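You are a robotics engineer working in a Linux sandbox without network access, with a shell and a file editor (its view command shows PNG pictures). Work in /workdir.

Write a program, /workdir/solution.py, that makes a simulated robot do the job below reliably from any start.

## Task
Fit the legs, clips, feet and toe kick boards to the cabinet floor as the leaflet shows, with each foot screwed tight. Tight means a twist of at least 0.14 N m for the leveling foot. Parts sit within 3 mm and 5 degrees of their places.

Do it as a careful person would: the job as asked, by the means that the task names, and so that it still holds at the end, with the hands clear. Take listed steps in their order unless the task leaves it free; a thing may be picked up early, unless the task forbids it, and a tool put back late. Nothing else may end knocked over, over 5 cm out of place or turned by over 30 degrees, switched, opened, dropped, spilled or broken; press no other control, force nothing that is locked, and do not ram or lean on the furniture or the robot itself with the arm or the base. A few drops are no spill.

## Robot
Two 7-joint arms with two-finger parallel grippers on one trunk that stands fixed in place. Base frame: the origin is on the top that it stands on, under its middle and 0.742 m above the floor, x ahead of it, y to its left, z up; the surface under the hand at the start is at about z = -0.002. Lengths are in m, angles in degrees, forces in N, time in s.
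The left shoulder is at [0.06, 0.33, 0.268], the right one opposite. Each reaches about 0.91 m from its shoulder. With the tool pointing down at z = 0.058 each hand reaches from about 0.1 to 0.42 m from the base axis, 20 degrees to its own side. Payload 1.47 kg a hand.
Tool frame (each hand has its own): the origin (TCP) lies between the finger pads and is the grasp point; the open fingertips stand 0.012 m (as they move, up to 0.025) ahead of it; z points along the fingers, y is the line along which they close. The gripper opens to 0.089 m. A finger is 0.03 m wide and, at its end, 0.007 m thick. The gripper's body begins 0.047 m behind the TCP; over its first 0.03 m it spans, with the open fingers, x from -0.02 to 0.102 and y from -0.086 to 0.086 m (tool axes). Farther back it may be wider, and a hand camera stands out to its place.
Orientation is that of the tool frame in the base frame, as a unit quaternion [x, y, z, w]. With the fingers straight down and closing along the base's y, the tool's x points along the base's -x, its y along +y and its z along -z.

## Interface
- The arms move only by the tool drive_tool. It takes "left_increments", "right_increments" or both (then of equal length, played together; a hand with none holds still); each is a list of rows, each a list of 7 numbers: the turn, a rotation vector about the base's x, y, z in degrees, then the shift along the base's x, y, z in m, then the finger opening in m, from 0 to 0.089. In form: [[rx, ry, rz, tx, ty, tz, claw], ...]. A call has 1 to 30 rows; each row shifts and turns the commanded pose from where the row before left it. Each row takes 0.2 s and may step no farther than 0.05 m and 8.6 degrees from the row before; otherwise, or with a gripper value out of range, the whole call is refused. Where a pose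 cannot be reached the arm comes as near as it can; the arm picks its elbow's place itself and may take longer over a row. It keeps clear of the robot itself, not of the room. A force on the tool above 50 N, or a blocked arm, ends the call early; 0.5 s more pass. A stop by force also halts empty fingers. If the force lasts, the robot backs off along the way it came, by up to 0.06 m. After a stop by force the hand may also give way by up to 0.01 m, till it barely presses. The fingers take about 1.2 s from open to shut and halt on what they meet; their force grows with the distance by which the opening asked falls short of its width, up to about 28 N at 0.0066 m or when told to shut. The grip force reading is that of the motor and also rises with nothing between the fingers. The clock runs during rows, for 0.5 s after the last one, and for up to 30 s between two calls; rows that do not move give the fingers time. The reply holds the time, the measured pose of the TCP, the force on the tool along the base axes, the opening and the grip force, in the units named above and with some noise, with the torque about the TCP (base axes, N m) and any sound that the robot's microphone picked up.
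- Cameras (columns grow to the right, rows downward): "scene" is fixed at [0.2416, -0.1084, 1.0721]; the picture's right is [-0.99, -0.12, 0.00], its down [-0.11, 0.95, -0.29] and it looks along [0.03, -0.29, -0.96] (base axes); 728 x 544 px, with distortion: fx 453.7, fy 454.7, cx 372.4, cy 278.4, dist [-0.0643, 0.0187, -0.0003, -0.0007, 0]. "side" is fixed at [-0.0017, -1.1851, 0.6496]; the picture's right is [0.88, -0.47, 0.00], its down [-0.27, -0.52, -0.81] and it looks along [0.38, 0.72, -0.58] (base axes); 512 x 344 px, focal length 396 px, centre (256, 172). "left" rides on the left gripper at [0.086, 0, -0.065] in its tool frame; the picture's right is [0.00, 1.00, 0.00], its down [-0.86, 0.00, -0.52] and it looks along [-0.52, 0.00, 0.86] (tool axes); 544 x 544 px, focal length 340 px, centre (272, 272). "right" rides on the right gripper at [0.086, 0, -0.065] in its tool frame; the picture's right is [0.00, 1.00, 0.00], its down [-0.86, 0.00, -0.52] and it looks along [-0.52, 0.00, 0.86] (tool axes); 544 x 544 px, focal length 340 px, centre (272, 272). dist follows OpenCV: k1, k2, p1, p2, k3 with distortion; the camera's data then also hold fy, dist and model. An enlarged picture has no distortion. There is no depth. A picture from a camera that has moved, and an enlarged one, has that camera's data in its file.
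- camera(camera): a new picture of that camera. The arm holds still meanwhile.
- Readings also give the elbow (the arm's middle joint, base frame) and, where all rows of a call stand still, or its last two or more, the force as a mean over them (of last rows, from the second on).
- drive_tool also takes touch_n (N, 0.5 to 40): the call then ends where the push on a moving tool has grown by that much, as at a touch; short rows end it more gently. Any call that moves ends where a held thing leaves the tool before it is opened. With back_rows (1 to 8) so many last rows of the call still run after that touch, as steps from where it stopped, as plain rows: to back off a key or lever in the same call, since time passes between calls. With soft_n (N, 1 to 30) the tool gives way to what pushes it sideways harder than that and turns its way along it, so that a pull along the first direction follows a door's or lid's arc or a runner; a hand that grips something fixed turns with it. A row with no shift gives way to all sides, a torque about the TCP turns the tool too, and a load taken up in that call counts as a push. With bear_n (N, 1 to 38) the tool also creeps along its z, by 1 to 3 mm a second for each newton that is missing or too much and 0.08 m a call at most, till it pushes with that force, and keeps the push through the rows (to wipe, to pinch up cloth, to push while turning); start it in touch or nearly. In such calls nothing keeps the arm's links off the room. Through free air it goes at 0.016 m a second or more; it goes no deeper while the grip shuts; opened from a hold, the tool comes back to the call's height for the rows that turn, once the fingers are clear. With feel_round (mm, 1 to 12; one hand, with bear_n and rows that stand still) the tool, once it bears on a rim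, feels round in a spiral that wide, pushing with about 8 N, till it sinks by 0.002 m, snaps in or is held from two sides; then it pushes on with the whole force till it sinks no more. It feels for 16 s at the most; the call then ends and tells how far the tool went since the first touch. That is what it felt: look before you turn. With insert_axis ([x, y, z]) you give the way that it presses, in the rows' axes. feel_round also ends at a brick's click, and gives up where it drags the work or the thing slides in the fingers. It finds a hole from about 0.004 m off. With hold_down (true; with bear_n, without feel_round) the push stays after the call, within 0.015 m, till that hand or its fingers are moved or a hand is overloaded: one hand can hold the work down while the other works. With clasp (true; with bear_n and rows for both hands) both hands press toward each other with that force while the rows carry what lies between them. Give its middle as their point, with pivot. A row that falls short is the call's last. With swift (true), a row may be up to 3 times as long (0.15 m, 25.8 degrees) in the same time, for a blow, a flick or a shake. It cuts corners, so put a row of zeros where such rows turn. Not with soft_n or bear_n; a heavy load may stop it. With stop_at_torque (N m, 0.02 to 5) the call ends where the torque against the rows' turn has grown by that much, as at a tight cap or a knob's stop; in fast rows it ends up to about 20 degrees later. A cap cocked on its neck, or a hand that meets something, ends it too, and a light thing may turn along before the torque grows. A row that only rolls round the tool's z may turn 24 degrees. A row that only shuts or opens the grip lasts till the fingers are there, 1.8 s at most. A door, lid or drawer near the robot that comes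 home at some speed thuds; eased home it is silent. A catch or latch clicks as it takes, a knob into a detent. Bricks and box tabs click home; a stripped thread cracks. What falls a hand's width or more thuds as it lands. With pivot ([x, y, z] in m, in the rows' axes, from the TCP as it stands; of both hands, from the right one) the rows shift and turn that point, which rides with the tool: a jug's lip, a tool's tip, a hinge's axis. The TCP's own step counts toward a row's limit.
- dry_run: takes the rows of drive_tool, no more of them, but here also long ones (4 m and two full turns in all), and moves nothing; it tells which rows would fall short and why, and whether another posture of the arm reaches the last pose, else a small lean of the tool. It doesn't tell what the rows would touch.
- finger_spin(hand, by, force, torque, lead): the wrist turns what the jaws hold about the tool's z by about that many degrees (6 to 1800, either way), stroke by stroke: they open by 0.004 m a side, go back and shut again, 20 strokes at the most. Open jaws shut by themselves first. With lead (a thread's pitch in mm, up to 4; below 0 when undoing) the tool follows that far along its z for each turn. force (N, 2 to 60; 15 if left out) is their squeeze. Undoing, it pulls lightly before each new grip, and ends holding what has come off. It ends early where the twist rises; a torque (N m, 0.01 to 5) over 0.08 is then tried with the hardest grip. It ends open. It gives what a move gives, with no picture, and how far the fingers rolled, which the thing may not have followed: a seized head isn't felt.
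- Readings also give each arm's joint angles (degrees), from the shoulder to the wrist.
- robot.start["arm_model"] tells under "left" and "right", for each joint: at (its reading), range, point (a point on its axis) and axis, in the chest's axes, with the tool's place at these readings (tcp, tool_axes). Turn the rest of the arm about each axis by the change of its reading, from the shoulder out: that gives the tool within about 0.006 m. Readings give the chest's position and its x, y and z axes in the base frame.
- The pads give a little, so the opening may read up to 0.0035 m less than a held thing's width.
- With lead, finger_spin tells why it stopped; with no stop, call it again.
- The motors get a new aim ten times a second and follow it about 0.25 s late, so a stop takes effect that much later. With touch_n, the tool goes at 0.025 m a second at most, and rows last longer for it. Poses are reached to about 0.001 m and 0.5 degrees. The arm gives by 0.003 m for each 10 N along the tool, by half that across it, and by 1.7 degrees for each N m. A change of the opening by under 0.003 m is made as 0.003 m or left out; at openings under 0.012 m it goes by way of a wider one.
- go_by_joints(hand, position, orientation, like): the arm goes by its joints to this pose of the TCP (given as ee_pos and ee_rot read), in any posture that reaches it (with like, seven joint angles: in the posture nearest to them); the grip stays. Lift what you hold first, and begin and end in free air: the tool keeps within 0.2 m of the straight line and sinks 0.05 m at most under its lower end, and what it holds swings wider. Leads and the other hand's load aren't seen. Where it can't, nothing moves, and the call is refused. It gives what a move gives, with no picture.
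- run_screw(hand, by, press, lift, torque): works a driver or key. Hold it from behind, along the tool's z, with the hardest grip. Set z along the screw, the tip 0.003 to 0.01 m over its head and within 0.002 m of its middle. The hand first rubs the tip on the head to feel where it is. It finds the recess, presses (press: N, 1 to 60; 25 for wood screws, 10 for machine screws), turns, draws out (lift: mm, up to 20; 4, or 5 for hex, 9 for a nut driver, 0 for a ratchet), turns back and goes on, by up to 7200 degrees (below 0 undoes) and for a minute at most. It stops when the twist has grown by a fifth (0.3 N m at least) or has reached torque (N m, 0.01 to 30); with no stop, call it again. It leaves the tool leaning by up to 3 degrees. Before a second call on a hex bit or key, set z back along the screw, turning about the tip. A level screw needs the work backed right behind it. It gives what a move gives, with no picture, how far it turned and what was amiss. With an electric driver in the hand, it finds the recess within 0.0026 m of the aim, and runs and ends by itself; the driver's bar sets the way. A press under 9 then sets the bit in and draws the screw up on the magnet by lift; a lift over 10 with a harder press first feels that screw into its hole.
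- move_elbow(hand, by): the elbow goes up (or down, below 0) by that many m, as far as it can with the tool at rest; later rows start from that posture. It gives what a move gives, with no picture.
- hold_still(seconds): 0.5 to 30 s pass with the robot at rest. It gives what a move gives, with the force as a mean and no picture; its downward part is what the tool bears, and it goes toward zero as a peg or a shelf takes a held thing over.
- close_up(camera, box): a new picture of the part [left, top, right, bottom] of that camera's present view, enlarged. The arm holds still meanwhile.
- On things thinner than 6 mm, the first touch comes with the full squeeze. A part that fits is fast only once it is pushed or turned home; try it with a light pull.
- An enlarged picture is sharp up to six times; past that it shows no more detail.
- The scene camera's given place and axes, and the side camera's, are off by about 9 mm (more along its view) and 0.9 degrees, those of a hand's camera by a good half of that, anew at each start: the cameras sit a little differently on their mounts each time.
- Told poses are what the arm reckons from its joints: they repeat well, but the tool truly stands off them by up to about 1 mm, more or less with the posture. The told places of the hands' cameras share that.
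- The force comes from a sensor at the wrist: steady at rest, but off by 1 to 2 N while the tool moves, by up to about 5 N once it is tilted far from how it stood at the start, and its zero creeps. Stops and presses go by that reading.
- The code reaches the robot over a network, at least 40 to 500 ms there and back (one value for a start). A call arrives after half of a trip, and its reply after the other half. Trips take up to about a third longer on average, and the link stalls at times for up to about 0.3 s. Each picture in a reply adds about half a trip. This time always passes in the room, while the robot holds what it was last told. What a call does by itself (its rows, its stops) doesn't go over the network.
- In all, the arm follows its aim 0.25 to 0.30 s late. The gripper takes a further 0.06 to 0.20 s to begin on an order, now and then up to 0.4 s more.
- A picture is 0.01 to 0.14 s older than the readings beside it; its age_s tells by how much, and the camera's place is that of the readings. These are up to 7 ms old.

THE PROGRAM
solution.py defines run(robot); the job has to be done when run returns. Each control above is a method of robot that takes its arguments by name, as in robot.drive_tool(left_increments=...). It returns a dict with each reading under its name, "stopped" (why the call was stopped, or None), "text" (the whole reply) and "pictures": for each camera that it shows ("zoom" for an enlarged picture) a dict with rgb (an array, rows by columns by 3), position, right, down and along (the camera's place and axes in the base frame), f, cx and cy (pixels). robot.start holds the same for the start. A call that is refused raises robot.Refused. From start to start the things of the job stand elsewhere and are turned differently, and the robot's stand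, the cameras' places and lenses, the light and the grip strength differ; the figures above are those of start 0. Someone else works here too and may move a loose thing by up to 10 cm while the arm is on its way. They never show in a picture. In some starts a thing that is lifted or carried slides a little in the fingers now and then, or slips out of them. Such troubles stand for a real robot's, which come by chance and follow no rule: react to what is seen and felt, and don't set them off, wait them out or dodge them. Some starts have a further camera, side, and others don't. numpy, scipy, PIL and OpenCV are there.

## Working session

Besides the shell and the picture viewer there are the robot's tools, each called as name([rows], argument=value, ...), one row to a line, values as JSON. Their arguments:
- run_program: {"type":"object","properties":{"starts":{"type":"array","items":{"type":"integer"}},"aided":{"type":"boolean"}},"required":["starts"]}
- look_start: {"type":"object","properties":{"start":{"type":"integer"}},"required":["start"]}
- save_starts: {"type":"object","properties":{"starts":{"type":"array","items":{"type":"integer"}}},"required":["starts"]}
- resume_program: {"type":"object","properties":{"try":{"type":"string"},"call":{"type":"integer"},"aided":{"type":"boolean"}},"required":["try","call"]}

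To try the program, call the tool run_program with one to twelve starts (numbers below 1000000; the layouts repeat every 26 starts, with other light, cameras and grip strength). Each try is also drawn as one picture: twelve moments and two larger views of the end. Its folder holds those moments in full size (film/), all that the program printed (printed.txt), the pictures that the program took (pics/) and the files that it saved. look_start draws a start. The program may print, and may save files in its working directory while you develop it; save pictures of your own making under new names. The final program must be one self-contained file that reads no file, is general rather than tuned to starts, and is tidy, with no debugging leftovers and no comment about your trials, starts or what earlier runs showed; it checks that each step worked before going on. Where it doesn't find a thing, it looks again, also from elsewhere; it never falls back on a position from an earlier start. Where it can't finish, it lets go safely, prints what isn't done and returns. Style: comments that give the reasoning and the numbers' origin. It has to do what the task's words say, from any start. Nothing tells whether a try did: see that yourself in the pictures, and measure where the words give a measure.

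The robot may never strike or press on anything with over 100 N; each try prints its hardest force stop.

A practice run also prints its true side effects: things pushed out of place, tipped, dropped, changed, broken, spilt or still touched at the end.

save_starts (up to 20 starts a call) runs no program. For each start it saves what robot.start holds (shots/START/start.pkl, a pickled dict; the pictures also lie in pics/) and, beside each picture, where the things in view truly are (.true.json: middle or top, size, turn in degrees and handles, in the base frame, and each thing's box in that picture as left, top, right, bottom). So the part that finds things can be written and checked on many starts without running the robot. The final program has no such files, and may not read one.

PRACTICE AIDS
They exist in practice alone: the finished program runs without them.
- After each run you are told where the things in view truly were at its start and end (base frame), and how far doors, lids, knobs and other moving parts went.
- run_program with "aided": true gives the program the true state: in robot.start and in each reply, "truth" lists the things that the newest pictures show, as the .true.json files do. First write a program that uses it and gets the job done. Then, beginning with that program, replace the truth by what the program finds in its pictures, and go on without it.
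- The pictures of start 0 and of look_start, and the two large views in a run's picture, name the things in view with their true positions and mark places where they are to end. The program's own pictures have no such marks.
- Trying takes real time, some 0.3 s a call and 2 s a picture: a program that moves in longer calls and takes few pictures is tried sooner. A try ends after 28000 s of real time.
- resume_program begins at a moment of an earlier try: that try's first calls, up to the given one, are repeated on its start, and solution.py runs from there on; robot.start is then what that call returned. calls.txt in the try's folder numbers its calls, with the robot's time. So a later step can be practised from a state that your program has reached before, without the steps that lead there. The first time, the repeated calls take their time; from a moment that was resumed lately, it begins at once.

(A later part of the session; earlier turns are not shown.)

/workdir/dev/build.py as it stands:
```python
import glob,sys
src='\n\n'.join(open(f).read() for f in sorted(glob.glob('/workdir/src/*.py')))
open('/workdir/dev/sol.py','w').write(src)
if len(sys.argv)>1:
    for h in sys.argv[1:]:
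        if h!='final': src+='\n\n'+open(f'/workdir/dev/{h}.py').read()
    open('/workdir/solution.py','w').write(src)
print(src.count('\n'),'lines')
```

```bash
cd /workdir; python3 dev/build.py final; cp -r src bak/src_056; cat src/70_grips.py
```

```text
2330 lines
# ---------------------------------------------------------------- choosing grips

GAPE = 16.0  # The fingers come down this much wider than the thing.
HOVER = shift(z=8)  # From this high over the table, a thing is set down by feel.
BACK_OFF = shift(z=-90)  # Along the tool: the way in and out when a board changes hands.


class Grip(namedtuple('Grip', 'tool width fits')):
    """The tool's pose in a thing's frame and the width between the pads. A grip that `fits` is
    good for fitting the thing, the others only for bringing it where it is easier to take."""

    gape = GAPE
    excess = 2.0  # The fingers may halt this much wider than they should.

    def opening(self):
        return min(self.width + self.gape, WIDEST) if self.width else 0

    def balls(self):
        return np.vstack([hand_balls(self.width), hand_balls(self.opening())])

    def clear_of(self, kind):
        """Whether only the pads touch the thing."""
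        balls = hand_balls(self.width)
        return (kind.distance(apply(self.tool, balls[:, :3])) > balls[:, 3] - 1).all()

    def on(self, pose, back=0.0):
        """The tool's pose at a thing that lies like this, or so far back on the way there."""
        return shift(z=back) @ pose @ self.tool

    def passes(self, kind, pose):
        """Whether the open fingers come down past a thing. They have to point within 60 degrees of
        straight down and close within 25 of level; a round thing has a side where it is level."""
        _, slant, upward = pose[2] @ self.tool[:, :3]
        if upward > -0.5 or abs(slant) > (0.14 if kind is FOOT else 0.42):
            return False
        return abs(slant) < 0.14 or self.misses(kind, pose)

    def misses(self, kind, pose):
        balls = hand_balls(self.opening())
        way = apply(np.array([self.on(pose, back) for back in range(0, 40, 5)]), balls[:, :3])
        return clearance(way, balls[:, 3], Thing(kind, pose).blocks()).min() > 1


class EdgeGrip(Grip):
    """A grip on an edge of a fallen board that its pins or its stand keep off the table. The hand
    comes along its fingers, and one fingertip goes under the edge. It slopes by 52 degrees or more,
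    so that the knuckles clear the foot holder; the board lines up with the pads as it is lifted."""

    gape, excess = 28.0, 26.0

    def on(self, pose, back=0.0):
        tool, pads = pose @ self.tool, fingertip(self.opening()) - 3.5
        steeper = np.clip(52 + np.degrees(np.arcsin(np.clip(tool[2, 2], -1, 1))), 0, 55)
        return (tool @ shift(z=pads) @ turn('x', steeper * np.sign(tool[2, 1]))
                @ shift(z=-pads - back))

    def passes(self, kind, pose):
        return self.on(pose)[2, 2] < -0.55 and self.misses(kind, pose)


def grip_at(point, yaw, lean, beyond, width, fits, aside=0):
    """A grip with the fingertips `beyond` a point of the thing and `aside` from it."""
    return Grip(shift(*point) @ down(yaw, lean) @ shift(aside, 0, beyond - fingertip(width)),
                width, fits)


def clip_grips():
    """A leaning finger stays back so far that its corner, 15 mm off its middle, is 2.4 mm above
    the table. Only pads beside the middle of the square can push a clip down without cocking it."""
    spans = (0, 0, 40.2), (10.4, 90, 60.9), (EYE, 0, 15.6)  # Across, lengthwise, and by the eye.
    for (x, yaw, width), aside, lean, side in itertools.product(
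            spans, both(0, 10, 18), both(0, 15, 25, 35, 45), (0, 180)):
        beyond = (4.6 - 15 * abs(np.sin(np.radians(lean)))) / np.cos(np.radians(lean))
        # The pad's low corner has to lie well on the side face; on the round eye it has to reach
        # 4 mm to both sides of the middle, or the eye is squeezed out.
        off = abs(aside - 0.3 * lean)
        point = apply(shift(x, 0, 7) @ turn('z', yaw + side), np.array([aside, 0, 0]))[0]
        grip = grip_at(point, yaw + side, lean, beyond, width, not x and off < 5)
        if off <= (10 if x else 18) and grip.clear_of(CLIP):
            yield grip


def endwise_grips(height, half, sides):
    """Grips on the two ends of a thing that lies on one of these sides, `half` from its axis."""
    return [Grip(shift(z=height / 2) @ turn('z', side) @ turn('x', 90)
                 @ grip_at((0, 0, half - 15), yaw, lean, 0, height, False).tool, height, False)
            for side in sides for yaw in (0, 180) for lean in both(0, 20, 40)]


def bracket_grips():
    """A board that lies flat is too wide for the fingers, but its 10 mm brackets are not. The tool
    comes at several slopes to the board's face, and stays 2 mm off it."""
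    for slope, x, side in itertools.product((90, 65, 115, 135), (-90, 90), (1, -1)):
        grip = grip_at((x, 8, 39), 90 * side, -slope * side, 0, 10, False,
                       15 * side * np.sign(90 - slope))
        if grip.clear_of(BOARD):
            yield grip


def edge_grips():
    """On a board's top edge and, beside the pins, on its bottom edge. There the ends come first,
    since the stand may lie hidden under the middle."""
    upturned = shift(z=90) @ turn('y', 180)
    for top, places in (True, both(0, 40, 70, 110)), (False, both(110, 70, 40, 0)):
        for yaw, x in itertools.product((0, 180), places):
            tool = grip_at((x, 0, 90), yaw, 0, 21, 12, top).tool
            yield EdgeGrip(tool if top else upturned @ tool, 12, top)


# The handiest come first. Leaning grips get at things close to an arm's foot and at things that
# lie on their side.
GRIPS = {
    LEG: [grip_at((0, 0, 74), 0, lean, 24, 30, True) for lean in both(0, 20, 35, 50)]
    + [grip_at((0, 0, 58), 0, lean, beyond, 30, True) for beyond in (1.5, -4) for lean in both(45)]
    + [grip_at((0, 0, 42.5 + z), 0, lean, -2, 30, False)
       for z in both(0, 20, 38) for lean in both(90, 70, 110, 50, 130)]
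    + endwise_grips(85, 15, [0])
    + [grip_at((-5 * side, 0, 75), 0, lean * side, 0, 30, False, -15 * side)  # By a corner.
       for lean in (45, 20) for side in (1, -1)],
    CLIP: list(clip_grips()) + endwise_grips(14, 20, [0, 90, 180]),
    FOOT: [grip_at((0, 0, 29), 0, lean, 4.5, 43.8, True, aside)
           for aside in both(0, 7) for lean in both(0, 15, 30)]
    + [grip_at((0, 0, 29), 0, 0, 1, 43.8, True)]
    + [grip_at((0, 0, 29), 0, lean, beyond, 43.8, False, aside)  # Deep, so the rim can't roll out.
       for beyond in (12, 8, 4.5) for aside in both(0, 7) for lean in both(51, 70, 90, 105)]
    + [grip_at((0, 0, 8), 0, lean, 2, 14.6, False) for lean in both(135, 122, 148, 165) + [180]]
    + endwise_grips(35, 12, [0]),
    BOARD: [grip_at((x, 0, 85), yaw, lean, 24, 12, True)
            for x in both(0, 25, 50, 75, 100) for lean in (0, 15, -15, 30) for yaw in (0, 180)]
    + list(bracket_grips()) + list(edge_grips()),
    FLOOR: [grip_at(place[:3, 3] + [0, 0, 9], yaw, 0, 5, 42, False)
            for place in SOCKETS[:2] for yaw in (0, 90, 180, 270)]}

# How the tool gets to a thing: the thing's pose (one of those that look alike), the posture high
# above it, that at the grip, and how far apart the two are.
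Approach = namedtuple('Approach', 'pose high low rise')
Plan = namedtuple('Plan', 'thing arm grip goal')


class Planner:
    def __init__(self, scene, mover):
        self.scene, self.mover = scene, mover

    def approaches(self, arm, thing, pose, grip):
        """The ways to a thing at this pose, those with most room for the hand first."""
        poses = pose @ turn('z', np.arange(0, 360, 360 / thing.kind.spins))
        poses = np.array([pose for pose in poses if grip.passes(thing.kind, pose)])
        if not len(poses):
            return
        balls = grip.balls()
        centres = apply(np.array([grip.on(pose) for pose in poses]), balls[:, :3])
        room = clearance(centres, balls[:, 3], self.scene.blocks(thing))
        roomiest = np.argsort(-np.minimum(room, 20) - clearance(centres, balls[:, 3], COLUMNS) / 4)
        obstacles = self.scene.obstacles(thing)
        for pose in poses[roomiest[room[roomiest] >= HAND_ROOM]]:
            for rise in 140, 90:  # The first lifts a thing over all others.
                way = grip.on(pose, rise), grip.on(pose)
                found = self.mover.reach(arm, way, balls, obstacles)
                if found:
                    yield Approach(pose, found[0][0], found[0][-1], rise)
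                    break

    def stroke(self, arm, foot, posture):
        """How many degrees the tool can turn a foot clockwise from this posture."""
        tool = arm.frames(posture)[0, 6]
        tools = [moved(tool, [0, 0, 0, 0, 0, -angle]) for angle in range(10, 330, 10)]
        return 10 * self.mover.gets_through(arm, posture, tools, GRIPS[FOOT][0].balls(),
                                            self.scene.obstacles(foot))

    def approach(self, arm, thing, pose, grip):
        """The best way down; to a foot on its thread, the one that leaves the longest stroke."""
        ways = self.approaches(arm, thing, pose, grip)
        if thing.kind is FOOT and thing.seat is not None:
            return max(ways, key=lambda way: self.stroke(arm, thing, way.low), default=None)
        return next(ways, None)

    def over(self, seat):
        """Just above a seat, so that the parts that form it are no obstacle to the fingertips."""
        return shift(z=3) @ self.scene.floor.pose @ seat

    def takes(self, thing, pose, grips):
        """The arms and grips with which a thing can be taken."""
        arms = sorted(self.mover.arms, key=lambda arm: max(
            norm(arm.shoulder - each[:3, 3]) for each in (pose, self.scene.floor.pose)))
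        pairs = sorted(((arm, grip) for grip in grips for arm in arms),
                       key=lambda pair: thing.tries.count((pair[0], id(pair[1]))) // 2)
        return ((arm, grip) for arm, grip in pairs if self.approach(arm, thing, pose, grip))

    def can_take(self, thing, pose):
        return any(self.takes(thing, pose, GRIPS[thing.kind]))

    def regrip(self, thing):
        """A plan for gripping a part in its seat. A foot is screwed by rolling the tool, so it has
        to be held along its axis, if possible by an arm that has room for a quarter turn."""
        if thing.kind is FOOT:
            takes = sorted(self.takes(thing, thing.pose, GRIPS[FOOT][:1]), key=lambda take: -min(
                self.stroke(take[0], thing, self.approach(take[0], thing, thing.pose, take[1]).low),
                90))
        else:
            takes = self.takes(thing, thing.pose, [grip for grip in GRIPS[thing.kind] if grip.fits])
        return next((Plan(thing, arm, grip, thing.seat) for arm, grip in takes), None)

    def direct(self, thing, pose=None):
        """A plan that brings a thing from its pose, or this one, straight to a free seat."""
        pose = thing.pose if pose is None else pose
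        for arm, grip in self.takes(thing, pose, [each for each in GRIPS[thing.kind] if each.fits]):
            # Each arm leaves the other one the seats that are nearest to it.
            other = self.mover.other(arm).shoulder
            for seat in sorted(self.scene.free_seats(thing.kind),
                               key=lambda seat: -norm(self.over(seat)[:3, 3] - other)):
                if self.approach(arm, thing, self.over(seat), grip):
                    return Plan(thing, arm, grip, seat)
        return None

    def meeting(self, thing, giver, hold):
        """How a board that is held like this can change hands, midway between the arms and high
        above the work: the other hand's grip on its top edge, and each arm's way in."""
        arms, balls = (giver, self.mover.other(giver)), hand_balls(WIDEST / 2)
        poses = [shift(330, 0, z) @ turn('z', yaw) @ turn('x', roll) @ shift(*-BOARD.middle)
                 for z in (250, 340, 400) for yaw in (0, 180) for roll in range(0, 360, 15)]
        options = [(grip, np.array([pose @ hold.tool, pose @ grip.tool]))
                   for pose in poses for grip in GRIPS[BOARD][:2]]
        for grip, tools in sorted(options, key=lambda option: option[1][:, 2, 2].max().round(2)):
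            a, b = apply(tools, balls[:, :3])[:, None]
            # Each hand points across from its own side.
            if (all(tool[1, 2] * arm.side < 0 for arm, tool in zip(arms, tools))
                    and ball_gap(a, balls[:, 3], b, balls[:, 3]) > TRAVEL_ROOM):
                skyline = self.scene.skyline(thing)
                found = [self.mover.reach(arm, [tool @ BACK_OFF, tool], balls, skyline)
                         for arm, tool in zip(arms, tools)]
                if all(found):
                    return grip, *map(first, found)
        return None

    def handing_over(self, thing):
        """A plan for a fallen board: the other hand takes it in the air and stands it on the mat,
        which has too little room to turn it upright in stages."""
        for arm, grip in self.takes(thing, thing.pose, GRIPS[BOARD]) if thing.kind is BOARD else ():
            meeting = not grip.fits and self.meeting(thing, arm, grip)
            if meeting and any(self.approach(self.mover.other(arm), thing, HOVER @ goal, meeting[0])
                               for goal in self.places(thing, BOARD.layings[:1])):
                return Plan(thing, arm, grip, meeting)
        return None

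    def places(self, thing, rests):
        """Poses on bare mat to set a thing down in, the roomiest and nearest first. The mat's two
        ends come last: a part that slips there can bounce off the table."""
        scene = self.scene
        points, beyond = scene.mat[scene.mat[:, 3] > 50, :3], scene.mat[scene.mat[:, 3] <= 10, :3]
        room = np.min([block.distance(points) for block in scene.blocks(thing)]
                      + [norm(points[:, :2] - arm.shoulder[:2], axis=1) - 130
                         for arm in self.mover.arms], 0)
        y = points[:, 1]
        away = sum(norm(points - each.middle(), axis=1) for each in (thing, scene.floor))
        away += 5 * np.maximum(150 - np.minimum(y - y.min(), y.max() - y), 0)
        spots, most = [], 40 if thing.kind is BOARD else 12  # Few of them will do for a board.
        for i in np.argsort(away / 10 - np.minimum(room, thing.kind.size / 2 + 70)):
            if (len(spots) < most and room[i] > 50
                    and all(norm(points[i] - spot) > 70 for spot in spots)):
                spots.append(points[i])
        goals = (shift(*spot) @ turn('z', yaw) @ rest
                 for rest, spot, yaw in itertools.product(rests, spots, range(0, 360, 45)))
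        return (goal for goal in goals if scene.gap(thing, goal) > 25
                and thing.kind.blocks[0].at(goal).distance(beyond).min() > 10)

    def resting_place(self, arm):
        """Where to put a held thing down: on bare mat, in any way that it can lie or else just as
        it hangs now."""
        thing, hanging = arm.held, shift(*-arm.held.pose[:3, 3]) @ arm.held.pose
        for goal in self.places(thing, [*thing.kind.layings, thing.kind.resting(hanging)]):
            if self.approach(arm, thing, HOVER @ goal, arm.grip):
                return goal
        raise Setback(f'there is no place to put a {thing.kind.name} down')

    def detour(self, thing, suits=lambda goal: True):
        """A plan that sets a thing down where it can be fitted from; failing that, more upright;
        failing that, in a roomy place that allows other grips."""
        takes = list(itertools.islice(self.takes(thing, thing.pose, GRIPS[thing.kind]), 6))
        fallback = None
        for goal in filter(suits, self.places(thing, thing.kind.layings)) if takes else ():
            for arm, grip in takes:
                if all(self.approach(arm, thing, pose, grip) for pose in (goal, HOVER @ goal)):
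                    if self.direct(thing, goal):
                        return Plan(thing, arm, grip, goal)
                    gain = goal[2, 2] - thing.pose[2, 2]  # The most upright ways come first.
                    if gain > 0.3 or (gain > -0.3 and apart(goal, thing.pose) > 100):
                        fallback = fallback or Plan(thing, arm, grip, goal)
                    break
        return fallback

    def clearing(self, thing):
        """A plan that moves another loose part away, if that keeps the hand from this one."""
        def far_off(other, pose):
            return min(block.at(pose).distance(thing.middle()) for block in other.kind.blocks) > 150

        for other in (other for kind in SEATS for other in self.scene.loose(kind)):
            if other is not thing and not far_off(other, other.pose):
                rest = [each for each in self.scene.things if each is not other]
                with self.scene.supposing(rest):
                    helps = self.can_take(thing, thing.pose) or self.towing(thing)
                plan = helps and self.detour(other, functools.partial(far_off, other))
                if plan:
                    return plan
        return None

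    def towing(self, thing):
        """A plan that drags a lying part under the shut fingertips to where it can be gripped."""
        if self.can_take(thing, thing.pose):
            return None
        skin = apply(thing.pose, thing.kind.skin)
        top = shift(*skin[skin[:, 2] > skin[:, 2].max() - 3].mean(0)[:2], skin[:, 2].max() + 3)
        grips = [Grip(inv(thing.pose) @ top @ down(yaw, lean)
                      @ shift(15 * np.sign(lean), 0, -fingertip(0)), 0, False)
                 for lean in both(0, 20, 40) for yaw in range(0, 360, 30)]
        takes = list(itertools.islice(self.takes(thing, thing.pose, grips), 12))
        ways = list(turn('z', np.arange(0, 360, 15))[:, :3, 0]) if takes else []
        for far in range(15, 180, 15):
            # It may brush other things by a few mm: they only steer it.
            ways = [way for way in ways
                    if self.scene.gap(thing, shift(*far * way[:2], 3) @ thing.pose) > -3]
            for way in ways:
                goal = shift(*far * way) @ thing.pose
                if self.can_take(thing, goal) and self.can_take(thing, shift(*-10 * way) @ goal):
                    for arm, grip in takes:
                        if all(self.approach(arm, thing, shift(*-back * way) @ goal, grip)
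                               for back in range(0, far, 20)):
                            return Plan(thing, arm, grip, goal)
        return None

    def hemmed_in(self, thing):
        """Whether a part could no longer be taken once the legs stand in their sockets."""
        fitted = [Thing(kind, self.over(seat))
                  for kind in (LEG, CLIP, FOOT) for seat in SEATS[kind]]
        with self.scene.supposing(self.scene.things + fitted):
            return not self.can_take(thing, thing.pose)

    def roomier_floor(self):
        """A plan that slides the cabinet floor away from an arm's foot, or None if it has room.
        The hand can turn freely only from 165 mm off an arm's axis; 40 mm is still in place."""
        floor = self.scene.floor
        seats = np.array([seat[:3, 3] for seat in SEATS[LEG] + SEATS[BOARD]])

        def cramp(pose):
            nearest = min(norm(apply(pose, seats)[:, :2] - arm.shoulder[:2], axis=1).min()
                          for arm in self.mover.arms)
            return max(165 - nearest, 0) + apart(pose, floor.pose) / 10

        goals = [shift(*way * far) @ floor.pose for far in range(10, 41, 5)
                 for way in turn('z', np.arange(0, 360, 15))[:, :3, 0]]
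        for goal in sorted(goals, key=cramp):
            if cramp(goal) > cramp(floor.pose) - 3:
                return None
            if self.scene.gap(floor, goal) > min(self.scene.gap(floor, floor.pose), 5):
                for arm, grip in self.takes(floor, floor.pose, GRIPS[FLOOR]):
                    if self.approach(arm, floor, goal, grip):
                        return Plan(floor, arm, grip, goal)
        return None
```

```bash
cd /workdir; cat src/80_fitting.py
```

```text
# ---------------------------------------------------------------- handling and fitting

GIVE = 0.45  # The arm and the pads yield by this many mm for each newton along the tool.
# How far past the mouth a light push has to bring a part; one that sits on the rim stays at 0.
CAUGHT = {LEG: 4.0, CLIP: 1.8, FOOT: 2.5, BOARD: 1.8}
THREAD, PITCH = 12.0, 3.0  # A foot goes down its thread by this much in all, and in one turn.
TIGHT = 0.22  # N m: half as much again as the task asks, and less than turns the whole work.


class Fitter:
    """Takes parts, sets them down and fits them."""

    def __init__(self, scene, mover, watcher, planner):
        self.scene, self.mover, self.watcher, self.planner = scene, mover, watcher, planner

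    def come_above(self, arm, thing, pose, grip):
        approach = self.planner.approach(arm, thing, pose, grip)
        if not approach:
            raise Setback(f'the hand has no room at the {thing.kind.name}')
        self.mover.travel(arm, approach.high)
        return approach

    def lower(self, arm, *tools):
        """Moves through air that ought to be free, slowly enough to stop at a touch."""
        if self.mover.drive(arm, *tools, pace=5, touch_n=5):
            raise Setback('the hand met something on its way down')
        if apart(arm.tool, tools[-1]) > 3.5:
            raise Setback('the arm fell short of its aim')

    def close_on(self, arm, thing, grip):
        self.mover.fingers(arm, 0)
        if not -4.5 < arm.width - grip.width < grip.excess:  # The pads give by up to 3.5 mm.
            raise Setback(f'the fingers shut to {arm.width:.0f} mm on a {thing.kind.name}')

    def check_place(self, thing, views):
        """Updates a thing's pose. One that was missed before, and then found in place by a look
        from all round, just shows badly from here."""
        scene, planned = self.scene, thing.pose
        seen = (scene.confirm(thing, views) and  # It may have been moved between the views.
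                match(thing.kind, thing.pose, views[-1:], scene.blocks(thing)) > CONVINCING / 3)
        hidden = thing.kind is not FLOOR and not scene.sightings(thing, views)
        step = step_to(planned, thing.pose)
        if not (seen or hidden or thing.missed) or norm(step[:3]) > 8 or norm(step[3:]) > 30:
            thing.missed = not seen
            raise Setback(f'a {thing.kind.name} is not where it was')

    def take_hold(self, arm, thing, grip):
        """Looks at a thing from high above and from close by, and grips it where it is now."""
        thing.tries.append((arm, id(grip)))
        if abs(arm.opening - grip.opening()) > 3:
            self.mover.fingers(arm, grip.opening())
        approach = self.come_above(arm, thing, thing.pose, grip)
        spin = inv(thing.pose) @ approach.pose
        views = []
        for close in False, True:
            views.append(self.watcher.picture(arm))
            if thing.seat is not None:
                self.check_place(self.scene.floor, views)
            self.check_place(thing, views)
            tool = grip.on(thing.pose @ spin)
            tips = apply(tool, hand_balls(arm.opening)[:, :3])[:, 2].min()
            top = apply(thing.pose, thing.kind.skin)[:, 2].max()
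            self.lower(arm, grip.on(thing.pose @ spin, top - tips + 14), *[tool] * close)
        self.close_on(arm, thing, grip)
        arm.grip = grip
        return approach._replace(pose=thing.pose @ spin)

    def pick(self, arm, thing, grip):
        approach = self.take_hold(arm, thing, grip)
        arm.held, thing.missed = thing, False
        self.mover.rise(arm, approach.rise, pace=18)

    def let_go(self, arm):
        """Takes the load off the arm, so that it doesn't spring forward, and opens the fingers."""
        if arm.force[2] > 4:
            self.mover.rise(arm, GIVE * (arm.force[2] - 2), pace=4)
        arm.held = None
        self.mover.fingers(arm, min(arm.width + GAPE, WIDEST))

    def check_hold(self, arm, view):
        """Measures how the held thing lies between the pads; returns how far it has slid."""
        kind, before = arm.held.kind, arm.held.pose
        pads = arm.tool @ shift(z=fingertip(arm.width) - 10)

        def slid(pose):
            return norm(apply(pose, kind.skin) - apply(before, kind.skin), axis=1).max()

        def shown(pose, doubt=0.02):  # It is known to be there, even if the hand hides much of it.
            return edge_match(kind, pose, [view], (), doubt=doubt)

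        def luck(pose):  # By chance alone a fit gains some 4% for each mm that it moves, up to 40%.
            return min(1.05 + 0.04 * slid(pose), 1.45)

        kept = fit(kind, before, [view], (), (0.2, 0.2, 0.05, 0.01, 0.01, 0.01), (2, 1, 1), pads)
        options = [fit(kind, shift(z=-sunk) @ pads @ turn('y', swung) @ inv(pads) @ before, [view],
                       (), (3, 0.3, 3, 0.01, 5, 0.01), (8, 6, 4, 2, 1, 1), pads)
                   for sunk in (0, 12, 24, 36) for swung in both(0, 15, 30)]
        best = max(options, key=lambda pose: shown(pose, doubt=10) / luck(pose))
        pose = best if shown(best) / luck(best) > shown(kept) else kept
        if shown(pose) < CONVINCING:
            raise Setback(f'it is not clear how the {kind.name} lies in the fingers')
        arm.held.pose, arm.grip = pose, arm.grip._replace(tool=inv(pose) @ arm.tool)
        return slid(pose)

    def carry_above(self, arm, pose):
        """Brings the held thing high over a pose. Returns the approach and the view from there."""
        for _ in range(3):
            approach = self.come_above(arm, arm.held, pose, arm.grip)
            view = self.watcher.picture(arm)
            if self.check_hold(arm, view) < 4:
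                return approach, view
        raise Setback(f'a {arm.held.kind.name} keeps sliding in the fingers')

    def set_down(self, arm, goal):
        """Lowers the held thing onto the table, till it is felt to bear."""
        thing = arm.held
        approach = self.come_above(arm, thing, HOVER @ goal, arm.grip)
        tool = arm.grip.on(approach.pose)
        if not self.mover.drive(arm, tool, pace=5, touch_n=4):
            self.mover.drive(arm, shift(z=-15) @ inv(HOVER) @ tool, pace=1.5, touch_n=2.5)
        thing.pose = inv(HOVER) @ approach.pose
        self.let_go(arm)
        self.mover.drive(arm, arm.grip.on(approach.pose, approach.rise))

    def aim(self, arm, seat):
        """Brings the held part close over a seat. Returns the approach and the part's pose there.
        Part and seat are measured in one picture, so the errors of camera and arm cancel."""
        floor = self.scene.floor
        approach, view = self.carry_above(arm, self.planner.over(seat))
        spun = seat @ inv(self.planner.over(seat)) @ approach.pose
        self.check_place(floor, [view])
        self.lower(arm, floor.pose @ spun @ shift(z=ENTRY[arm.held.kind] + 28) @ arm.grip.tool)
        view = self.watcher.picture(arm)
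        if self.check_hold(arm, view) > 8:
            raise Setback(f'a {arm.held.kind.name} slid in the fingers')
        self.check_place(floor, [view])
        return approach, floor.pose @ spun

    def catches(self, arm, mouth, **feeling):
        """Whether a light push brings the held part past the mouth of its place."""
        rim = mouth @ arm.grip.tool
        if feeling:
            self.mover.drive(arm, arm.tool, bear_n=12, insert_axis=[0, 0, -1], **feeling)
        else:
            self.mover.drive(arm, shift(z=-12) @ rim, pace=1, touch_n=8)
        return rim[2, 3] - arm.tool[2, 3] > CAUGHT[arm.held.kind]

    def hook_on(self, arm, mouth):
        """A clip has no chamfer and only 0.6 mm of play a side, less than the arm can aim. So it is
        tilted, and its low corner is hooked over the leg's; the leg is loose and leans along.
        Returns whether that worked with any corner."""
        def tool(corner, out, up, tilt=8):
            return (mouth @ turn('z', corner) @ shift(out, 0, up) @ turn('y', tilt)
                    @ turn('z', -corner) @ arm.grip.tool)

        rooms = sorted((self.mover.room_to(arm, tool(corner, 3.5, 12)), corner)
                       for corner in (45, 135, 225, 315))
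        for corner in [corner for room, corner in rooms[::-1] if room >= min(rooms[-1][0], 0)]:
            self.lower(arm, tool(corner, 3.5, 9))
            if not self.mover.drive(arm, tool(corner, 3.5, -6), pace=1, touch_n=2):
                raise Setback('no leg was felt under a clip')
            # So tilted, it touches with its middle 0.4 mm and its corner 3.5 mm below the top.
            mouth = shift(z=arm.tool[2, 3] - tool(corner, 3.5, -0.4)[2, 3]) @ mouth
            self.mover.drive(arm, tool(corner, 3.5, 0.8), tool(corner, -2.5, 0.8),
                             tool(corner, -2.5, -1.8, tilt=0), pace=1.5, swing=2)
            if self.catches(arm, mouth):
                return True
            # A clip that has begun to bite would take the leg along; the tilt levers it off.
            self.mover.drive(arm, tool(corner, 0, 3), tool(corner, 0, 10), pace=1.5, swing=2)
        return False

    def set_in(self, arm, place):
        """Starts the held part into its place, and feels that it has caught."""
        kind = arm.held.kind
        mouth = place @ shift(z=ENTRY[kind])
        if kind is CLIP:
            caught = self.hook_on(arm, mouth)
        else:
            # A board's lower edge passes the eyes with 2 mm to spare, so it comes from outside.
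            way = [shift(0, -4, 26), shift(0, -4, 8)] * (kind is BOARD) + [shift(z=5)]
            self.lower(arm, *[mouth @ step @ arm.grip.tool for step in way])
            caught = self.catches(arm, mouth) or self.catches(arm, mouth, feel_round=4)
        if not caught:
            raise Setback(f'a {kind.name} did not go in')

    def push_home(self, arm, thing, place):
        """Pushes a gripped part down till it stops. The motors' lag adds up to 20 N to the first
        push and 7 N to the slower second one, so both stay under the robot's stop at 50 N."""
        for force, pace in (26, 3), (40, 1):
            seated = place @ arm.grip.tool
            self.mover.drive(arm, shift(z=-3 - GIVE * force) @ seated, pace=pace,
                             touch_n=float(np.clip(force - arm.force[2], 1, 40)))
            thing.home = arm.tool[2, 3] - seated[2, 3] < 2.5
            if thing.home:
                break

    def screw_home(self, arm, foot):
        """Turns a gripped foot down its thread, stroke by stroke, and tightens it."""
        mover, gripped, zero = self.mover, arm.tool, arm.torque[2]
        stroke = self.planner.stroke(arm, foot, arm.joints)
        if stroke < 20:
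            raise Setback('the hand has no room to turn a foot')

        def rolled():
            return (heading(gripped) - heading(arm.tool) + 5) % 360 - 5

        height, turned = min(self.scene.height(foot), THREAD), 0
        # A quick stroke would overrun the seat and swing the whole work round, so the last 2 mm
        # are turned slowly. Running free, the thread takes 0.04 N m.
        quick = (height - 2) / PITCH * 360
        for _ in range(int((quick + 900) / stroke) + 3):
            fast = np.clip(quick - turned, 0, stroke)
            seated = (mover.roll(arm, -fast, swing=20, bear_n=3, stop_at_torque=0.1)
                      or mover.roll(arm, fast - stroke, swing=4, bear_n=6, stop_at_torque=0.08))
            # From there the twist grows by 0.01 N m a degree. It reads true only at rest.
            for _ in np.arange(rolled(), min(rolled() + 24, stroke + 3), 1.5) if seated else ():
                mover.roll(arm, -1.5, swing=0.75, bear_n=8)
                foot.home = arm.torque[2] - zero > TIGHT
                if foot.home:
                    return
            turned += rolled()
            self.let_go(arm)
            mover.roll(arm, rolled(), swing=23)
            mover.drive(arm, shift(z=-min(turned / 360 * PITCH, height)) @ gripped)
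            self.close_on(arm, foot, arm.grip)
        raise Setback('a foot turns without getting tight')

    def leave(self, arm, thing, approach):
        """Lets go of a part in its seat, and sees from above that it stays there."""
        self.let_go(arm)
        self.mover.rise(arm, arm.frames(approach.high)[0, 6, 2, 3] - arm.tool[2, 3])
        views = [self.watcher.picture(arm)]
        self.check_place(self.scene.floor, views)
        if not self.scene.confirm(thing, views):
            raise Setback(f'a {thing.kind.name} is not seen in its place')

    def fit_part(self, plan):
        """Takes a part to its seat. A foot is left standing on its thread, to be gripped afresh."""
        thing, arm = plan.thing, plan.arm
        self.pick(arm, thing, plan.grip)
        approach, place = self.aim(arm, plan.goal)
        self.set_in(arm, place)
        thing.seat, thing.pose, thing.tries, arm.held = plan.goal, place, [], None
        if thing.kind is not FOOT:
            self.push_home(arm, thing, place)
        self.leave(arm, thing, approach)

    def finish(self, plan):
        """Grips a part that is started into its seat, and brings it home."""
        thing, arm = plan.thing, plan.arm
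        approach = self.take_hold(arm, thing, plan.grip)
        if thing.kind is FOOT:
            self.screw_home(arm, thing)
        else:
            self.push_home(arm, thing, shift(z=-self.scene.height(thing)) @ approach.pose)
        self.leave(arm, thing, approach)

    def put_down(self, arm, goal):
        self.carry_above(arm, HOVER @ goal)
        self.set_down(arm, goal)

    def move_aside(self, plan):
        self.pick(plan.arm, plan.thing, plan.grip)
        self.put_down(plan.arm, plan.goal)

    def hand_over(self, plan):
        """Lifts a fallen board, passes it to the other hand and stands it on the mat."""
        thing, giver, mover = plan.thing, plan.arm, self.mover
        taker, (grip, giving, taking) = mover.other(giver), plan.goal
        mover.fingers(taker, WIDEST / 2)
        self.pick(giver, thing, plan.grip)
        mover.travel(giver, giving[-1])
        mover.travel(taker, taking[0])
        self.check_hold(giver, self.watcher.picture(giver))
        self.lower(taker, thing.pose @ grip.tool @ shift(z=-50), thing.pose @ grip.tool)
        self.close_on(taker, thing, grip)
        self.let_go(giver)
        taker.held, taker.grip = thing, grip
        mover.drive(giver, giver.tool @ BACK_OFF, pace=12)
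        self.put_down(taker, self.planner.resting_place(taker))

    def slide(self, plan):
        """Slides a thing along the table, gripped or else under the shut fingertips."""
        thing, arm, mover = plan.thing, plan.arm, self.mover
        slide = plan.goal @ inv(thing.pose)
        approach = self.take_hold(arm, thing, plan.grip)
        gripped = arm.tool
        if plan.grip.width:
            mover.drive(arm, slide @ gripped, pace=4, touch_n=15)  # The floor slides at about 4 N.
            self.let_go(arm)
        else:
            mover.rise(arm, -14, pace=1, touch_n=2)
            mover.drive(arm, slide @ arm.tool, pace=4, bear_n=5)
        self.scene.move(thing, shift(*step_to(gripped, arm.tool)[:2]) @ thing.pose)
        mover.rise(arm, approach.rise)
        if not plan.grip.width:  # It may have turned or rolled under the fingertips.
            thing.missed = False
            self.watcher.look_round(thing.middle())
```

```bash
cd /workdir; cat src/45_scene.py src/60_looking.py
```

```text
# ---------------------------------------------------------------- what is where

# What stands on the table at the robot's own place, sized from pictures: the camera pole with
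# its foot and bracket, and each arm's flange and cable plug.
FIXTURES = [cylinder(104, -20, 48, -5), box(185, 56, -20, 104, -30),
            cylinder(46, 0, 1000).at(shift(-8, 0, 100) @ turn('y', -11.7))]
FIXTURES += [block for y in (-330, 330)
             for block in (cylinder(128, -20, 25, 60, y), box(70, 70, -20, 110, -5, y))]

IN_REACH = (-160, -1200), (560, 1200)  # As far as the arms get with the tool down.
SPREAD = 640  # The work mat reaches this far to either side of the cabinet floor.
CONVINCING = 0.3  # Real things match by 0.4 to 0.8, chance likenesses by less than this.
ON_TABLE = 1, 1, 0, 0, 0, 1  # In which of the six ways a thing on the table can be off.


class Scene:
    """The things on the table, as last seen."""

    def __init__(self):
        self.things = []
        self.table = 0.0
        self.floor = self.mat = None
        self.hints = {}  # For each kind, where the last search saw something faintly like it.
        self.unseen = [box(600, 2400, 0, 275, 740)]  # Room for leaflets, till they are found.

    def all(self, kind):
        return [thing for thing in self.things if thing.kind is kind]

    def loose(self, kind):
        return [thing for thing in self.all(kind) if thing.seat is None]

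    def free_seats(self, kind):
        return [seat for seat in SEATS[kind]
                if not any(thing.seat is seat for thing in self.things)]

    def blocks(self, *without):
        return FIXTURES + self.unseen + [block for thing in self.things if thing not in without
                                         for block in thing.blocks()]

    def obstacles(self, *without):
        return self.blocks(*without) + [box(3000, 3000, -99, self.table - 1)]

    def skyline(self, *without, top=np.inf):
        """What long moves avoid: also the height of a board all over, since things get moved."""
        return self.blocks(*without) + [box(3000, 3000, -99, min(self.table + 100, top))]

    def gap(self, thing, pose):
        """How far a thing at this pose would be from all others."""
        skin = apply(pose, thing.kind.skin)
        return clearance(skin[None], np.zeros(len(skin)), self.blocks(thing))[0]

    @contextlib.contextmanager
    def supposing(self, things):
        """Lets these stand for all the things there are, to think ahead."""
        real, self.things = self.things, things
        yield
        self.things = real

    def area(self):
        """Two corners of the part of the table that goes with the cabinet floor."""
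        return np.clip(square(self.floor.middle(), SPREAD), *IN_REACH)

    def height(self, thing):
        """How far a part that is set in stands above its seat."""
        return thing.pose[2, 3] - self.floor.pose[2, 3] - thing.seat[2, 3]

    def upon_table(self, kind, pose):
        """A fit may sink a thing into the table by a mm or two, where no finger could follow."""
        return shift(z=max(self.table - apply(pose, kind.skin)[:, 2].min(), 0)) @ pose

    def on_work(self, thing):
        """Whether some of a thing lies over the cabinet floor."""
        skin = apply(inv(self.floor.pose) @ thing.pose, thing.kind.skin)
        return (np.abs(skin[:, :2]) < FLOOR.blocks[0].half[:2]).all(1).any()

    def forget(self, thing):
        """Drops a thing, and with a fitted one those that were on top of it."""
        self.things = [other for other in self.things if other is not thing and (
            thing.seat is None or other.seat is None or other.seat[2, 3] < thing.seat[2, 3]
            or not np.allclose(other.seat[:2, 3], thing.seat[:2, 3]))]

    def move(self, thing, pose):
        for fitted in self.things if thing is self.floor else ():
            if fitted.seat is not None:
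                fitted.pose = pose @ inv(thing.pose) @ fitted.pose
        thing.pose = pose

    def tell_way_round(self, thing, views):
        """Flips a part's pose, if the views have shown it that way round by more than a hint.
        Old evidence is capped, so that plain views from close by outweigh it."""
        def evidence(pose):
            weigh = {LEG: hole_evidence, FOOT: stem_evidence, BOARD: trim_evidence}[thing.kind]
            return weigh(pose, views, self.blocks(thing))

        if thing.kind.flips:
            other = max((thing.pose @ flip for flip in thing.kind.flips), key=evidence)
            thing.sure = min(thing.sure, 2) + evidence(thing.pose) - evidence(other)
            if thing.sure < -0.3:
                thing.pose, thing.sure, thing.seat, thing.home = other, -thing.sure, None, False

    def confirm(self, thing, views):
        """Whether the views show a thing about where it was; if so, its pose is updated."""
        kind, blocks = thing.kind, self.blocks(thing)
        if thing.seat is None:
            score, pose = settle(kind, thing.pose, views, blocks)
        else:
            score, pose = settle_over(kind, self.floor.pose, thing.seat, views, blocks)
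        if score > CONVINCING:
            self.move(thing, self.upon_table(kind, pose))
            self.tell_way_round(thing, views)
            thing.home = thing.home and self.height(thing) < 4.5  # Heights are seen to 2 mm.
        # Fitted parts hide and shade each other, and one that was felt home needs less proof.
        return score > CONVINCING / (1 + thing.home)

    def sightings(self, thing, views):
        """How many of the views are near enough to a thing, and would show most of its top."""
        tops = thing.kind.tops(thing.kind.colour, thing.pose, thing.pose[:3, 3] + ABOVE)
        return sum(view.sees(tops, self.blocks(thing)).mean() > 0.6
                   for view in views if apart(view.pose(), thing.pose) < 600)

    def refresh(self, views, area):
        """Drops what the views ought to show and don't, and searches for all that is missing."""
        floor = self.floor
        if not self.confirm(floor, views) and self.sightings(floor, views) > 1:
            near = square(floor.middle(), 150)
            for pose in next(guesses(FLOOR, views, [], self.table, near, FLOOR.rests))[:1]:
                score, pose = settle(FLOOR, pose, views, FIXTURES)
                if score > CONVINCING:
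                    self.move(floor, pose @ turn('z', 180 * (pose[:, 0] @ floor.pose[:, 0] < 0)))
        racks = self.all(STAND) + self.all(HOLDER)
        for thing in list(self.things):
            # A fitted clip is mostly hidden, but it can go nowhere without its leg.
            stays = thing.kind in (FLOOR, LEAFLET) or (thing.kind is CLIP and thing.home)
            if not stays and self.sightings(thing, views) > 1 and not self.confirm(thing, views):
                self.forget(thing)
        for kind in SEATS:
            for seat in self.free_seats(kind):
                thing = Thing(kind, floor.pose @ seat)
                thing.seat = seat
                if self.lacks(kind) and self.confirm(thing, views):
                    self.things.append(thing)
                    if thing.seat is not None and self.height(thing) > ENTRY[kind] - 2:
                        thing.seat = None  # It only lies on the rim.
        for kind in BOARD, STAND, HOLDER, LEG, CLIP, FOOT:
            self.search(kind, views, area, fallen=kind in SEATS)
        for rack in racks:  # One that hasn't turned up elsewhere lies under a fallen board.
            if rack not in self.things and self.lacks(rack.kind):
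                self.things.append(rack)

    def lacks(self, kind):
        return kind.count - len(self.all(kind))

    def taken(self, kind, pose):
        """Whether a known thing is already where this one would be."""
        tops, skin = kind.tops(kind.colour, pose, pose[:3, 3] + ABOVE), apply(pose, kind.skin)
        alike = [block for thing in self.all(kind) for block in thing.blocks()]
        return (np.mean(clearance(tops[:, None], np.zeros(1), self.blocks()) < 2) > 0.3
                or np.mean(clearance(skin[:, None], np.zeros(1), alike) < 1) > 0.05)

    def lying(self, kind, views, area):
        """The likeliest poses, each after its match, for a thing that lies on the table."""
        blocks = self.blocks()
        for poses in guesses(kind, views, self.things, self.table, area, kind.rests):
            poses = [pose for pose in poses if not self.taken(kind, pose)][:15]
            poses[1:] = sorted(poses[1:], key=lambda pose: -match(kind, pose, views, blocks, True))
            for pose in poses[:self.lacks(kind) + 2]:
                best = settle(kind, pose, views, blocks)
                for twin in kind.twins if best[0] > CONVINCING / 2 else ():
                    if apply(best[1] @ twin, kind.skin)[:, 2].min() > self.table - 5:
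                        best = max(best, settle(kind, best[1] @ twin, views, blocks), key=first)
                yield best

    def leaning(self, kind, views, area):
        """The same for a part that leans on something or lies on top of it: on stand, cabinet
        floor or holder (17 to 26 mm high), on a socket (39) or flat on a fitted leg (106)."""
        rests = [shift(z=level) @ rest for level in (0, 21, 39) for rest in kind.leanings]
        rests.append(shift(z=106) @ rests[0])
        blocks = self.blocks()
        poses = [pose for each in guesses(kind, views, self.things, self.table, area, rests)
                 for pose in each[:3] if not self.taken(kind, pose)]
        poses.sort(key=lambda pose: -match(kind, pose, views, blocks, rough=True))
        return [lean(kind, pose, views, blocks) for pose in poses[:8]]

    def search(self, kind, views, area, fallen=False, least=CONVINCING):
        """Adds the things of a kind that the views show and that aren't known yet."""
        lacking = None
        while self.lacks(kind) not in (0, lacking):  # Clear finds may crowd out faint ones.
            lacking, found = self.lacks(kind), list(self.lying(kind, views, area))
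            found += self.leaning(kind, views, area) if fallen else []
            self.hints[kind] = []
            for score, pose in sorted(found, key=first, reverse=True):
                if score < CONVINCING / 2 or not self.lacks(kind) or self.taken(kind, pose):
                    continue
                thing = Thing(kind, self.upon_table(kind, pose))
                if score > least:
                    self.things.append(thing)
                    self.tell_way_round(thing, views)
                elif all(norm(hint - thing.middle()) > 150 for hint in self.hints[kind]):
                    self.hints[kind].append(thing.middle())


def hole_evidence(pose, views, blocks):
    """How much the views speak for a hole in a leg's upper end (above 0), or against it."""
    grid = np.mgrid[-4:5:4, -11:12:2, 85:86].reshape(3, -1).T
    evidence = 0
    for view in views:
        sight = apply(inv(pose), view.pose()[:3, 3])[0] - [0, 0, 85]
        pixels = 16 * view.f * sight[2] / (sight @ sight)  # The narrow way across the 16 mm hole.
        # Three lines across the end face, square to the line of sight.
        points = apply(pose @ turn('z', 90 * (abs(sight[1]) > abs(sight[0]))), grid)
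        if pixels > 4 and view.sees(points, blocks).all():
            tone = view.brightness(points.reshape(3, -1, 3)).mean(0)
            tone -= np.linspace(tone[:2].mean(), tone[-2:].mean(), len(tone))
            # The log brightness wavers by about 0.04 across a plain end, and by 0.3 across a hole.
            evidence += min(10 * np.ptp(tone) - 1.4, 1) * min(pixels / 8, 4)
    return evidence


def stem_evidence(pose, views, blocks):
    """The same for a foot's stem; from above, a foot that lies on its head looks much like one that
    stands. The stem's edges match by 0.3 to 0.7 where it is, and by about 0.1 where it isn't."""
    return sum(3 * (edge_match(STEM, pose, [view], blocks, doubt=2) - 0.25)
               for view in views if len(view.outline(STEM, pose, blocks)[0]) >= 8)


def trim_evidence(pose, views, blocks):
    """The same for a board's gold stripe and steel brackets being where this pose has them."""
    evidence = 0
    for view in views:
        signs = list(view.marks(BOARD, 'gold', pose, blocks))
        for point in BOARD.tops('steel', pose, view.pose()[:3, 3]):
            points = point + np.outer((0, -11, 11), pose[:3, 0])
            if view.sees(points, blocks).all():
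                # A lit board can be as bright as shaded steel, so the steel is held against what
                # lies beside it: its log brightness is 0.4 to 1.2 higher.
                steel, *beside = view.brightness(points[None])[0]
                signs.append(np.clip(2 * (steel - max(beside)), 0, 1))
        # Places without the trim give signs of about 0.1, those with it 0.7 and more.
        evidence += np.sum(np.subtract(signs, 0.3)) * min(200 / apart(view.pose(), pose), 1)
    return evidence


def settle(kind, pose, views, blocks):
    """From a rough pose on the table to the best one near it; returns its match first."""
    reaches = kind.grain * np.array([2, 1.5, 1, 0.5, 0.3])
    pose = fit(kind, pose, views, blocks, 3 * np.array(ON_TABLE) + 0.003, reaches)
    score = match(kind, pose, views, blocks)
    if kind in SEATS and score > CONVINCING / 2 and len(views) > 2:
        return max((score, pose), lean(kind, pose, views, blocks), key=first)
    return score, pose


def lean(kind, pose, views, blocks):
    """The same for a part that may lean on something. With three more ways to fit it always
    matches a bit better, so its match is marked down."""
    pose = fit(kind, pose, views, blocks, [6] * 6, kind.grain * np.array([2, 2, 1.5, 1, 0.5, 0.3]))
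    return match(kind, pose, views, blocks) / 1.15, pose


def settle_over(kind, floor, seat, views, blocks):
    """The same for a part in its seat, or anywhere on the straight way into it. A leg has play in
    its socket, so it may lean by a few degrees with all that it bears."""
    start = max((floor @ seat @ shift(z=height) for height in range(0, ENTRY[kind], 4)),
                key=lambda pose: match(kind, pose, views, blocks, rough=True))
    pose = fit(kind, start, views, blocks, (0.3, 0.3, 1, 0.003, 0.003, 1), (5, 3, 2, 1, 1))
    if match(kind, pose, views, blocks) < CONVINCING and len(views) > 2:
        pose = fit(kind, start, views, blocks, (0.1, 0.1, 1, 1, 1, 1), (8, 5, 3, 2, 1, 1),
                   floor @ shift(*seat[:2, 3], 21))
        pose = pose if pose[2, 2] > np.cos(np.radians(5)) else start
    return match(kind, pose, views, blocks), pose


def square(point, half):
    return point[:2] - half, point[:2] + half
# ---------------------------------------------------------------- looking

# Places for the hand cameras (x, y, z) with the tool's yaw and lean. Between them they show all
# that the arms can reach from at least three sides, also behind boards and beside the arms' feet.
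STATIONS = {
    'right': [(110, -660, 430, -90, 20), (330, -770, 450, -130, 20), (320, -610, 420, 170, 20),
              (540, -640, 520, -100, 20), (520, -380, 520, -20, 20), (320, -460, 420, 0, 15),
              (320, -290, 420, 70, 20), (320, -120, 420, 150, 20), (170, -90, 430, 90, 15)],
    'left': [(300, 450, 450, 20, 20), (500, 270, 520, 90, 20), (330, 200, 420, 0, 15),
             (170, 90, 430, -90, 15), (320, 40, 420, -170, 20), (480, -40, 520, -90, 20),
             (290, -200, 430, -10, 20)]}
# Further ones for work that lies far out to a side, given for the left.
OUTPOSTS = [(330, 900, 430, 30, 20), (190, 1030, 420, 90, 15), (60, 900, 420, 160, 20)]


class Watcher:
    """Keeps the scene up to date. Only the hand cameras are used: they show finer detail than the
    fixed ones, and their errors can be measured by turning them."""

    def __init__(self, scene, mover):
        self.mover, self.scene = mover, scene
        self.cameras = {arm: Camera(mover.robot.start['pictures'][arm.name], arm.tool)
                        for arm in mover.arms}

    def picture(self, arm):
        picture = self.mover.call('camera', camera=arm.name)['pictures'][arm.name]
        return View(picture, self.cameras[arm],
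                    np.vstack([each.balls() for each in self.mover.arms]))

    def visit(self, arm, tools):
        """The views with the tool at those of these poses that it can get to."""
        views = []
        for tool in tools:
            found = self.mover.reach(arm, [tool], arm.load(), self.scene.skyline(arm.held))
            if found:
                with contextlib.suppress(Refusal):
                    self.mover.travel(arm, found[0][0])
                    views.append(self.picture(arm))
        return views

    def call_at(self, arm, stations):
        back = shift(*-self.cameras[arm].mount[:3, 3])
        return self.visit(arm, [shift(x, y, z) @ down(yaw, lean) @ back
                                for x, y, z, yaw, lean in stations])

    def sweep(self):
        """Views of the table in front of the robot."""
        return [view for arm in self.mover.arms[::-1]
                for view in self.call_at(arm, STATIONS[arm.name])]

    def outskirts(self):
        """Views of the work mat's end, if it lies beyond what a sweep shows well."""
        y = self.scene.floor.pose[1, 3]
        arm = self.mover.arms[int(y > 0)]
        return self.call_at(arm, [np.multiply(outpost, [1, arm.side, 1, arm.side, 1])
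                                  for outpost in OUTPOSTS if outpost[1] < abs(y) + SPREAD - 100])

    def map_mat(self, views):
        """Points on the table, each with how far the work mat reaches all round it. What shows in
        another colour, and isn't a part, may be tape or someone else's."""
        (_, right), (far, left) = self.scene.area()
        grid = np.dstack(np.mgrid[40:far:10, right:left:10, 0:1]) + [0, 0, self.scene.table]
        points = grid.reshape(-1, 3)
        parts = [block for kind in SEATS for part in self.scene.all(kind)
                 for block in part.blocks()]
        mat = bare(points, views) | (clearance(points[:, None], np.zeros(1), parts) < 20)
        depth = distance_transform_edt(np.pad(mat.reshape(grid.shape[:2]), 1), 10)[1:-1, 1:-1]
        return np.c_[points, depth.ravel()]

    def gaps_in_row(self, views):
        """Leaflets are propped up in a row behind the work, from the table's right end on. Wherever
        in that row neither a leaflet nor the bare mat was seen, there may be one more."""
        row = sorted(leaflet.pose[1::-1, 3].tolist() for leaflet in self.scene.all(LEAFLET))
        right = self.scene.mat[self.scene.mat[:, 3] > 10, 1].min()
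        for y in np.arange(right + 120, IN_REACH[1][1], 60):
            x = np.interp(y, *np.transpose(row)) if row else IN_REACH[1][0]
            strip = np.linspace((x - 80, y, 0), (x + 80, y, 0), 9)
            if all(abs(y - at) > 250 for at, _ in row) and bare(strip, views).mean() < 0.3:
                yield box(240, 90, 0, 275, x, y)

    def facing(self, arm, point, distance, yaw, lean):
        """The tool's pose that brings a point above the picture's middle, clear of the fingers."""
        ahead = apply(self.cameras[arm].mount, distance * np.array([0, -0.25, 1]))[0]
        return shift(*point) @ down(yaw, lean) @ shift(*-ahead)

    def around(self, arm, point, distance, count):
        """Views of a point from up to `count` sides that differ as much as they can."""
        options = []
        for lean, yaw in itertools.product((0, -20), range(0, 360, 30)):
            tool = self.facing(arm, point, distance, yaw, lean)
            found = self.mover.reach(arm, [tool], arm.load(), self.scene.skyline(arm.held))
            if found and found[1] > TRAVEL_ROOM / 2:
                options.append((found[0][0, 6], tool))
        chosen = options[:1]
        while len(chosen) < min(count, len(options)):
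            chosen.append(max(options, key=lambda option: min(
                norm(step_to(option[1], tool)[3:]) for _, tool in chosen)))
        chosen.sort(key=first, reverse=bool(arm.joints[6] > 0))
        return self.visit(arm, [tool for _, tool in chosen])

    def look_round(self, point):
        """Brings the scene up to date near a point. Returns the views."""
        views = []
        for arm in sorted(self.mover.arms, key=lambda arm: norm(arm.tool[:3, 3] - point)):
            if len(views) < 3:
                views += self.around(arm, point, 400, 4)
        if views:
            self.scene.refresh(views, square(point, 260))
        return views

    def follow_hints(self):
        """Has a closer look at what may be a missing part."""
        for kind, hints in list(self.scene.hints.items()):
            for hint in hints[:2]:
                if kind in SEATS and self.scene.lacks(kind):
                    self.look_round(hint)

    def look_again(self, point):
        """Looks round a point and then, if a part is still missing, at the whole table."""
        views = self.look_round(point)
        if any(map(self.scene.lacks, SEATS)):
            self.scene.refresh(views + self.outskirts() + self.sweep(), self.scene.area())
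            self.follow_hints()
        for leg in self.scene.loose(LEG):
            # The hole of a leg that has fallen shows only from beyond its end.
            yaw = np.degrees(np.arctan2(leg.pose[1, 2], leg.pose[0, 2]))
            for side, arm in itertools.product((0, 180, 40, 140, 220, 320), self.mover.arms):
                if leg.sure < 1 and leg.pose[2, 2] < 0.9:
                    tool = self.facing(arm, leg.middle(), 280, yaw + side, -22)
                    self.scene.tell_way_round(leg, self.visit(arm, [tool]))

    def feel_table(self):
        """The table's height, from a touch on a bare place of the 18 mm cabinet floor."""
        places = (0, 0), (0, 80), (0, -80), (100, 0), (-100, 0)
        for place, arm, yaw in itertools.product(places, self.mover.arms, range(0, 360, 30)):
            tool = self.scene.floor.pose @ shift(*place, 18 + fingertip(0)) @ down(yaw)
            found = self.mover.reach(arm, [shift(z=140) @ tool, shift(z=18) @ tool], hand_balls(0),
                                     self.scene.obstacles())
            if found and found[1] > TRAVEL_ROOM / 2:
                self.mover.travel(arm, found[0][0])
                arm.opening = 0
                self.mover.drive(arm, shift(z=18) @ tool, pace=15)
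                if not self.mover.rise(arm, -36, pace=2, touch_n=3):
                    raise Setback('the cabinet floor was not felt where it was seen')
                height = arm.tool[2, 3] - fingertip(0) - 18
                self.mover.rise(arm, 140)
                self.mover.fingers(arm, WIDEST)
                return height
        raise Setback('the cabinet floor is out of reach')

    def calibrate(self, views):
        """Fits the cabinet floor and both cameras' errors at once: no other errors make one pose
        agree with views from all sides."""
        floor = self.scene.floor
        floor.pose = fit(FLOOR, floor.pose, views, FIXTURES, (20, 20, 0.003, 0.003, 0.003, 5),
                         (16, 12, 8, 5, 3, 2, 1, 1), cameras=list(self.cameras.values()))
        self.scene.table = floor.pose[2, 3]

    def survey(self):
        """Finds the cabinet floor, the cameras' errors, the table's height and all the things."""
        scene = self.scene
        views = self.sweep()
        rough = next(guesses(FLOOR, views, [], scene.table, IN_REACH, FLOOR.rests))
        if not rough:
            raise Setback('the cabinet floor is not to be seen')
        scene.floor = Thing(FLOOR, rough[0])
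        scene.things = [scene.floor]
        self.calibrate(views)
        views += self.outskirts()
        for arm in self.mover.arms[::-1]:
            views += self.around(arm, scene.floor.middle(), 290, 4)
        # A camera that sits higher on the hand looks just like a lower table; a touch tells which.
        scene.floor.pose[2, 3] = self.feel_table()
        self.calibrate(views)
        if match(FLOOR, scene.floor.pose, views, FIXTURES) < CONVINCING:
            raise Setback('the views of the cabinet floor do not agree')
        for view in views:
            view.mark_robot()
        scene.unseen = []
        # Print is full of edges, so chance likenesses of a leaflet match by up to 0.4.
        scene.search(LEAFLET, views, ((400, -1100), (800, 900)), least=0.4)
        for kind in BOARD, STAND, HOLDER, LEG, CLIP, FOOT:
            scene.search(kind, views, scene.area())
        scene.mat = self.map_mat(views)
        scene.unseen = list(self.gaps_in_row(views))
        self.follow_hints()
```

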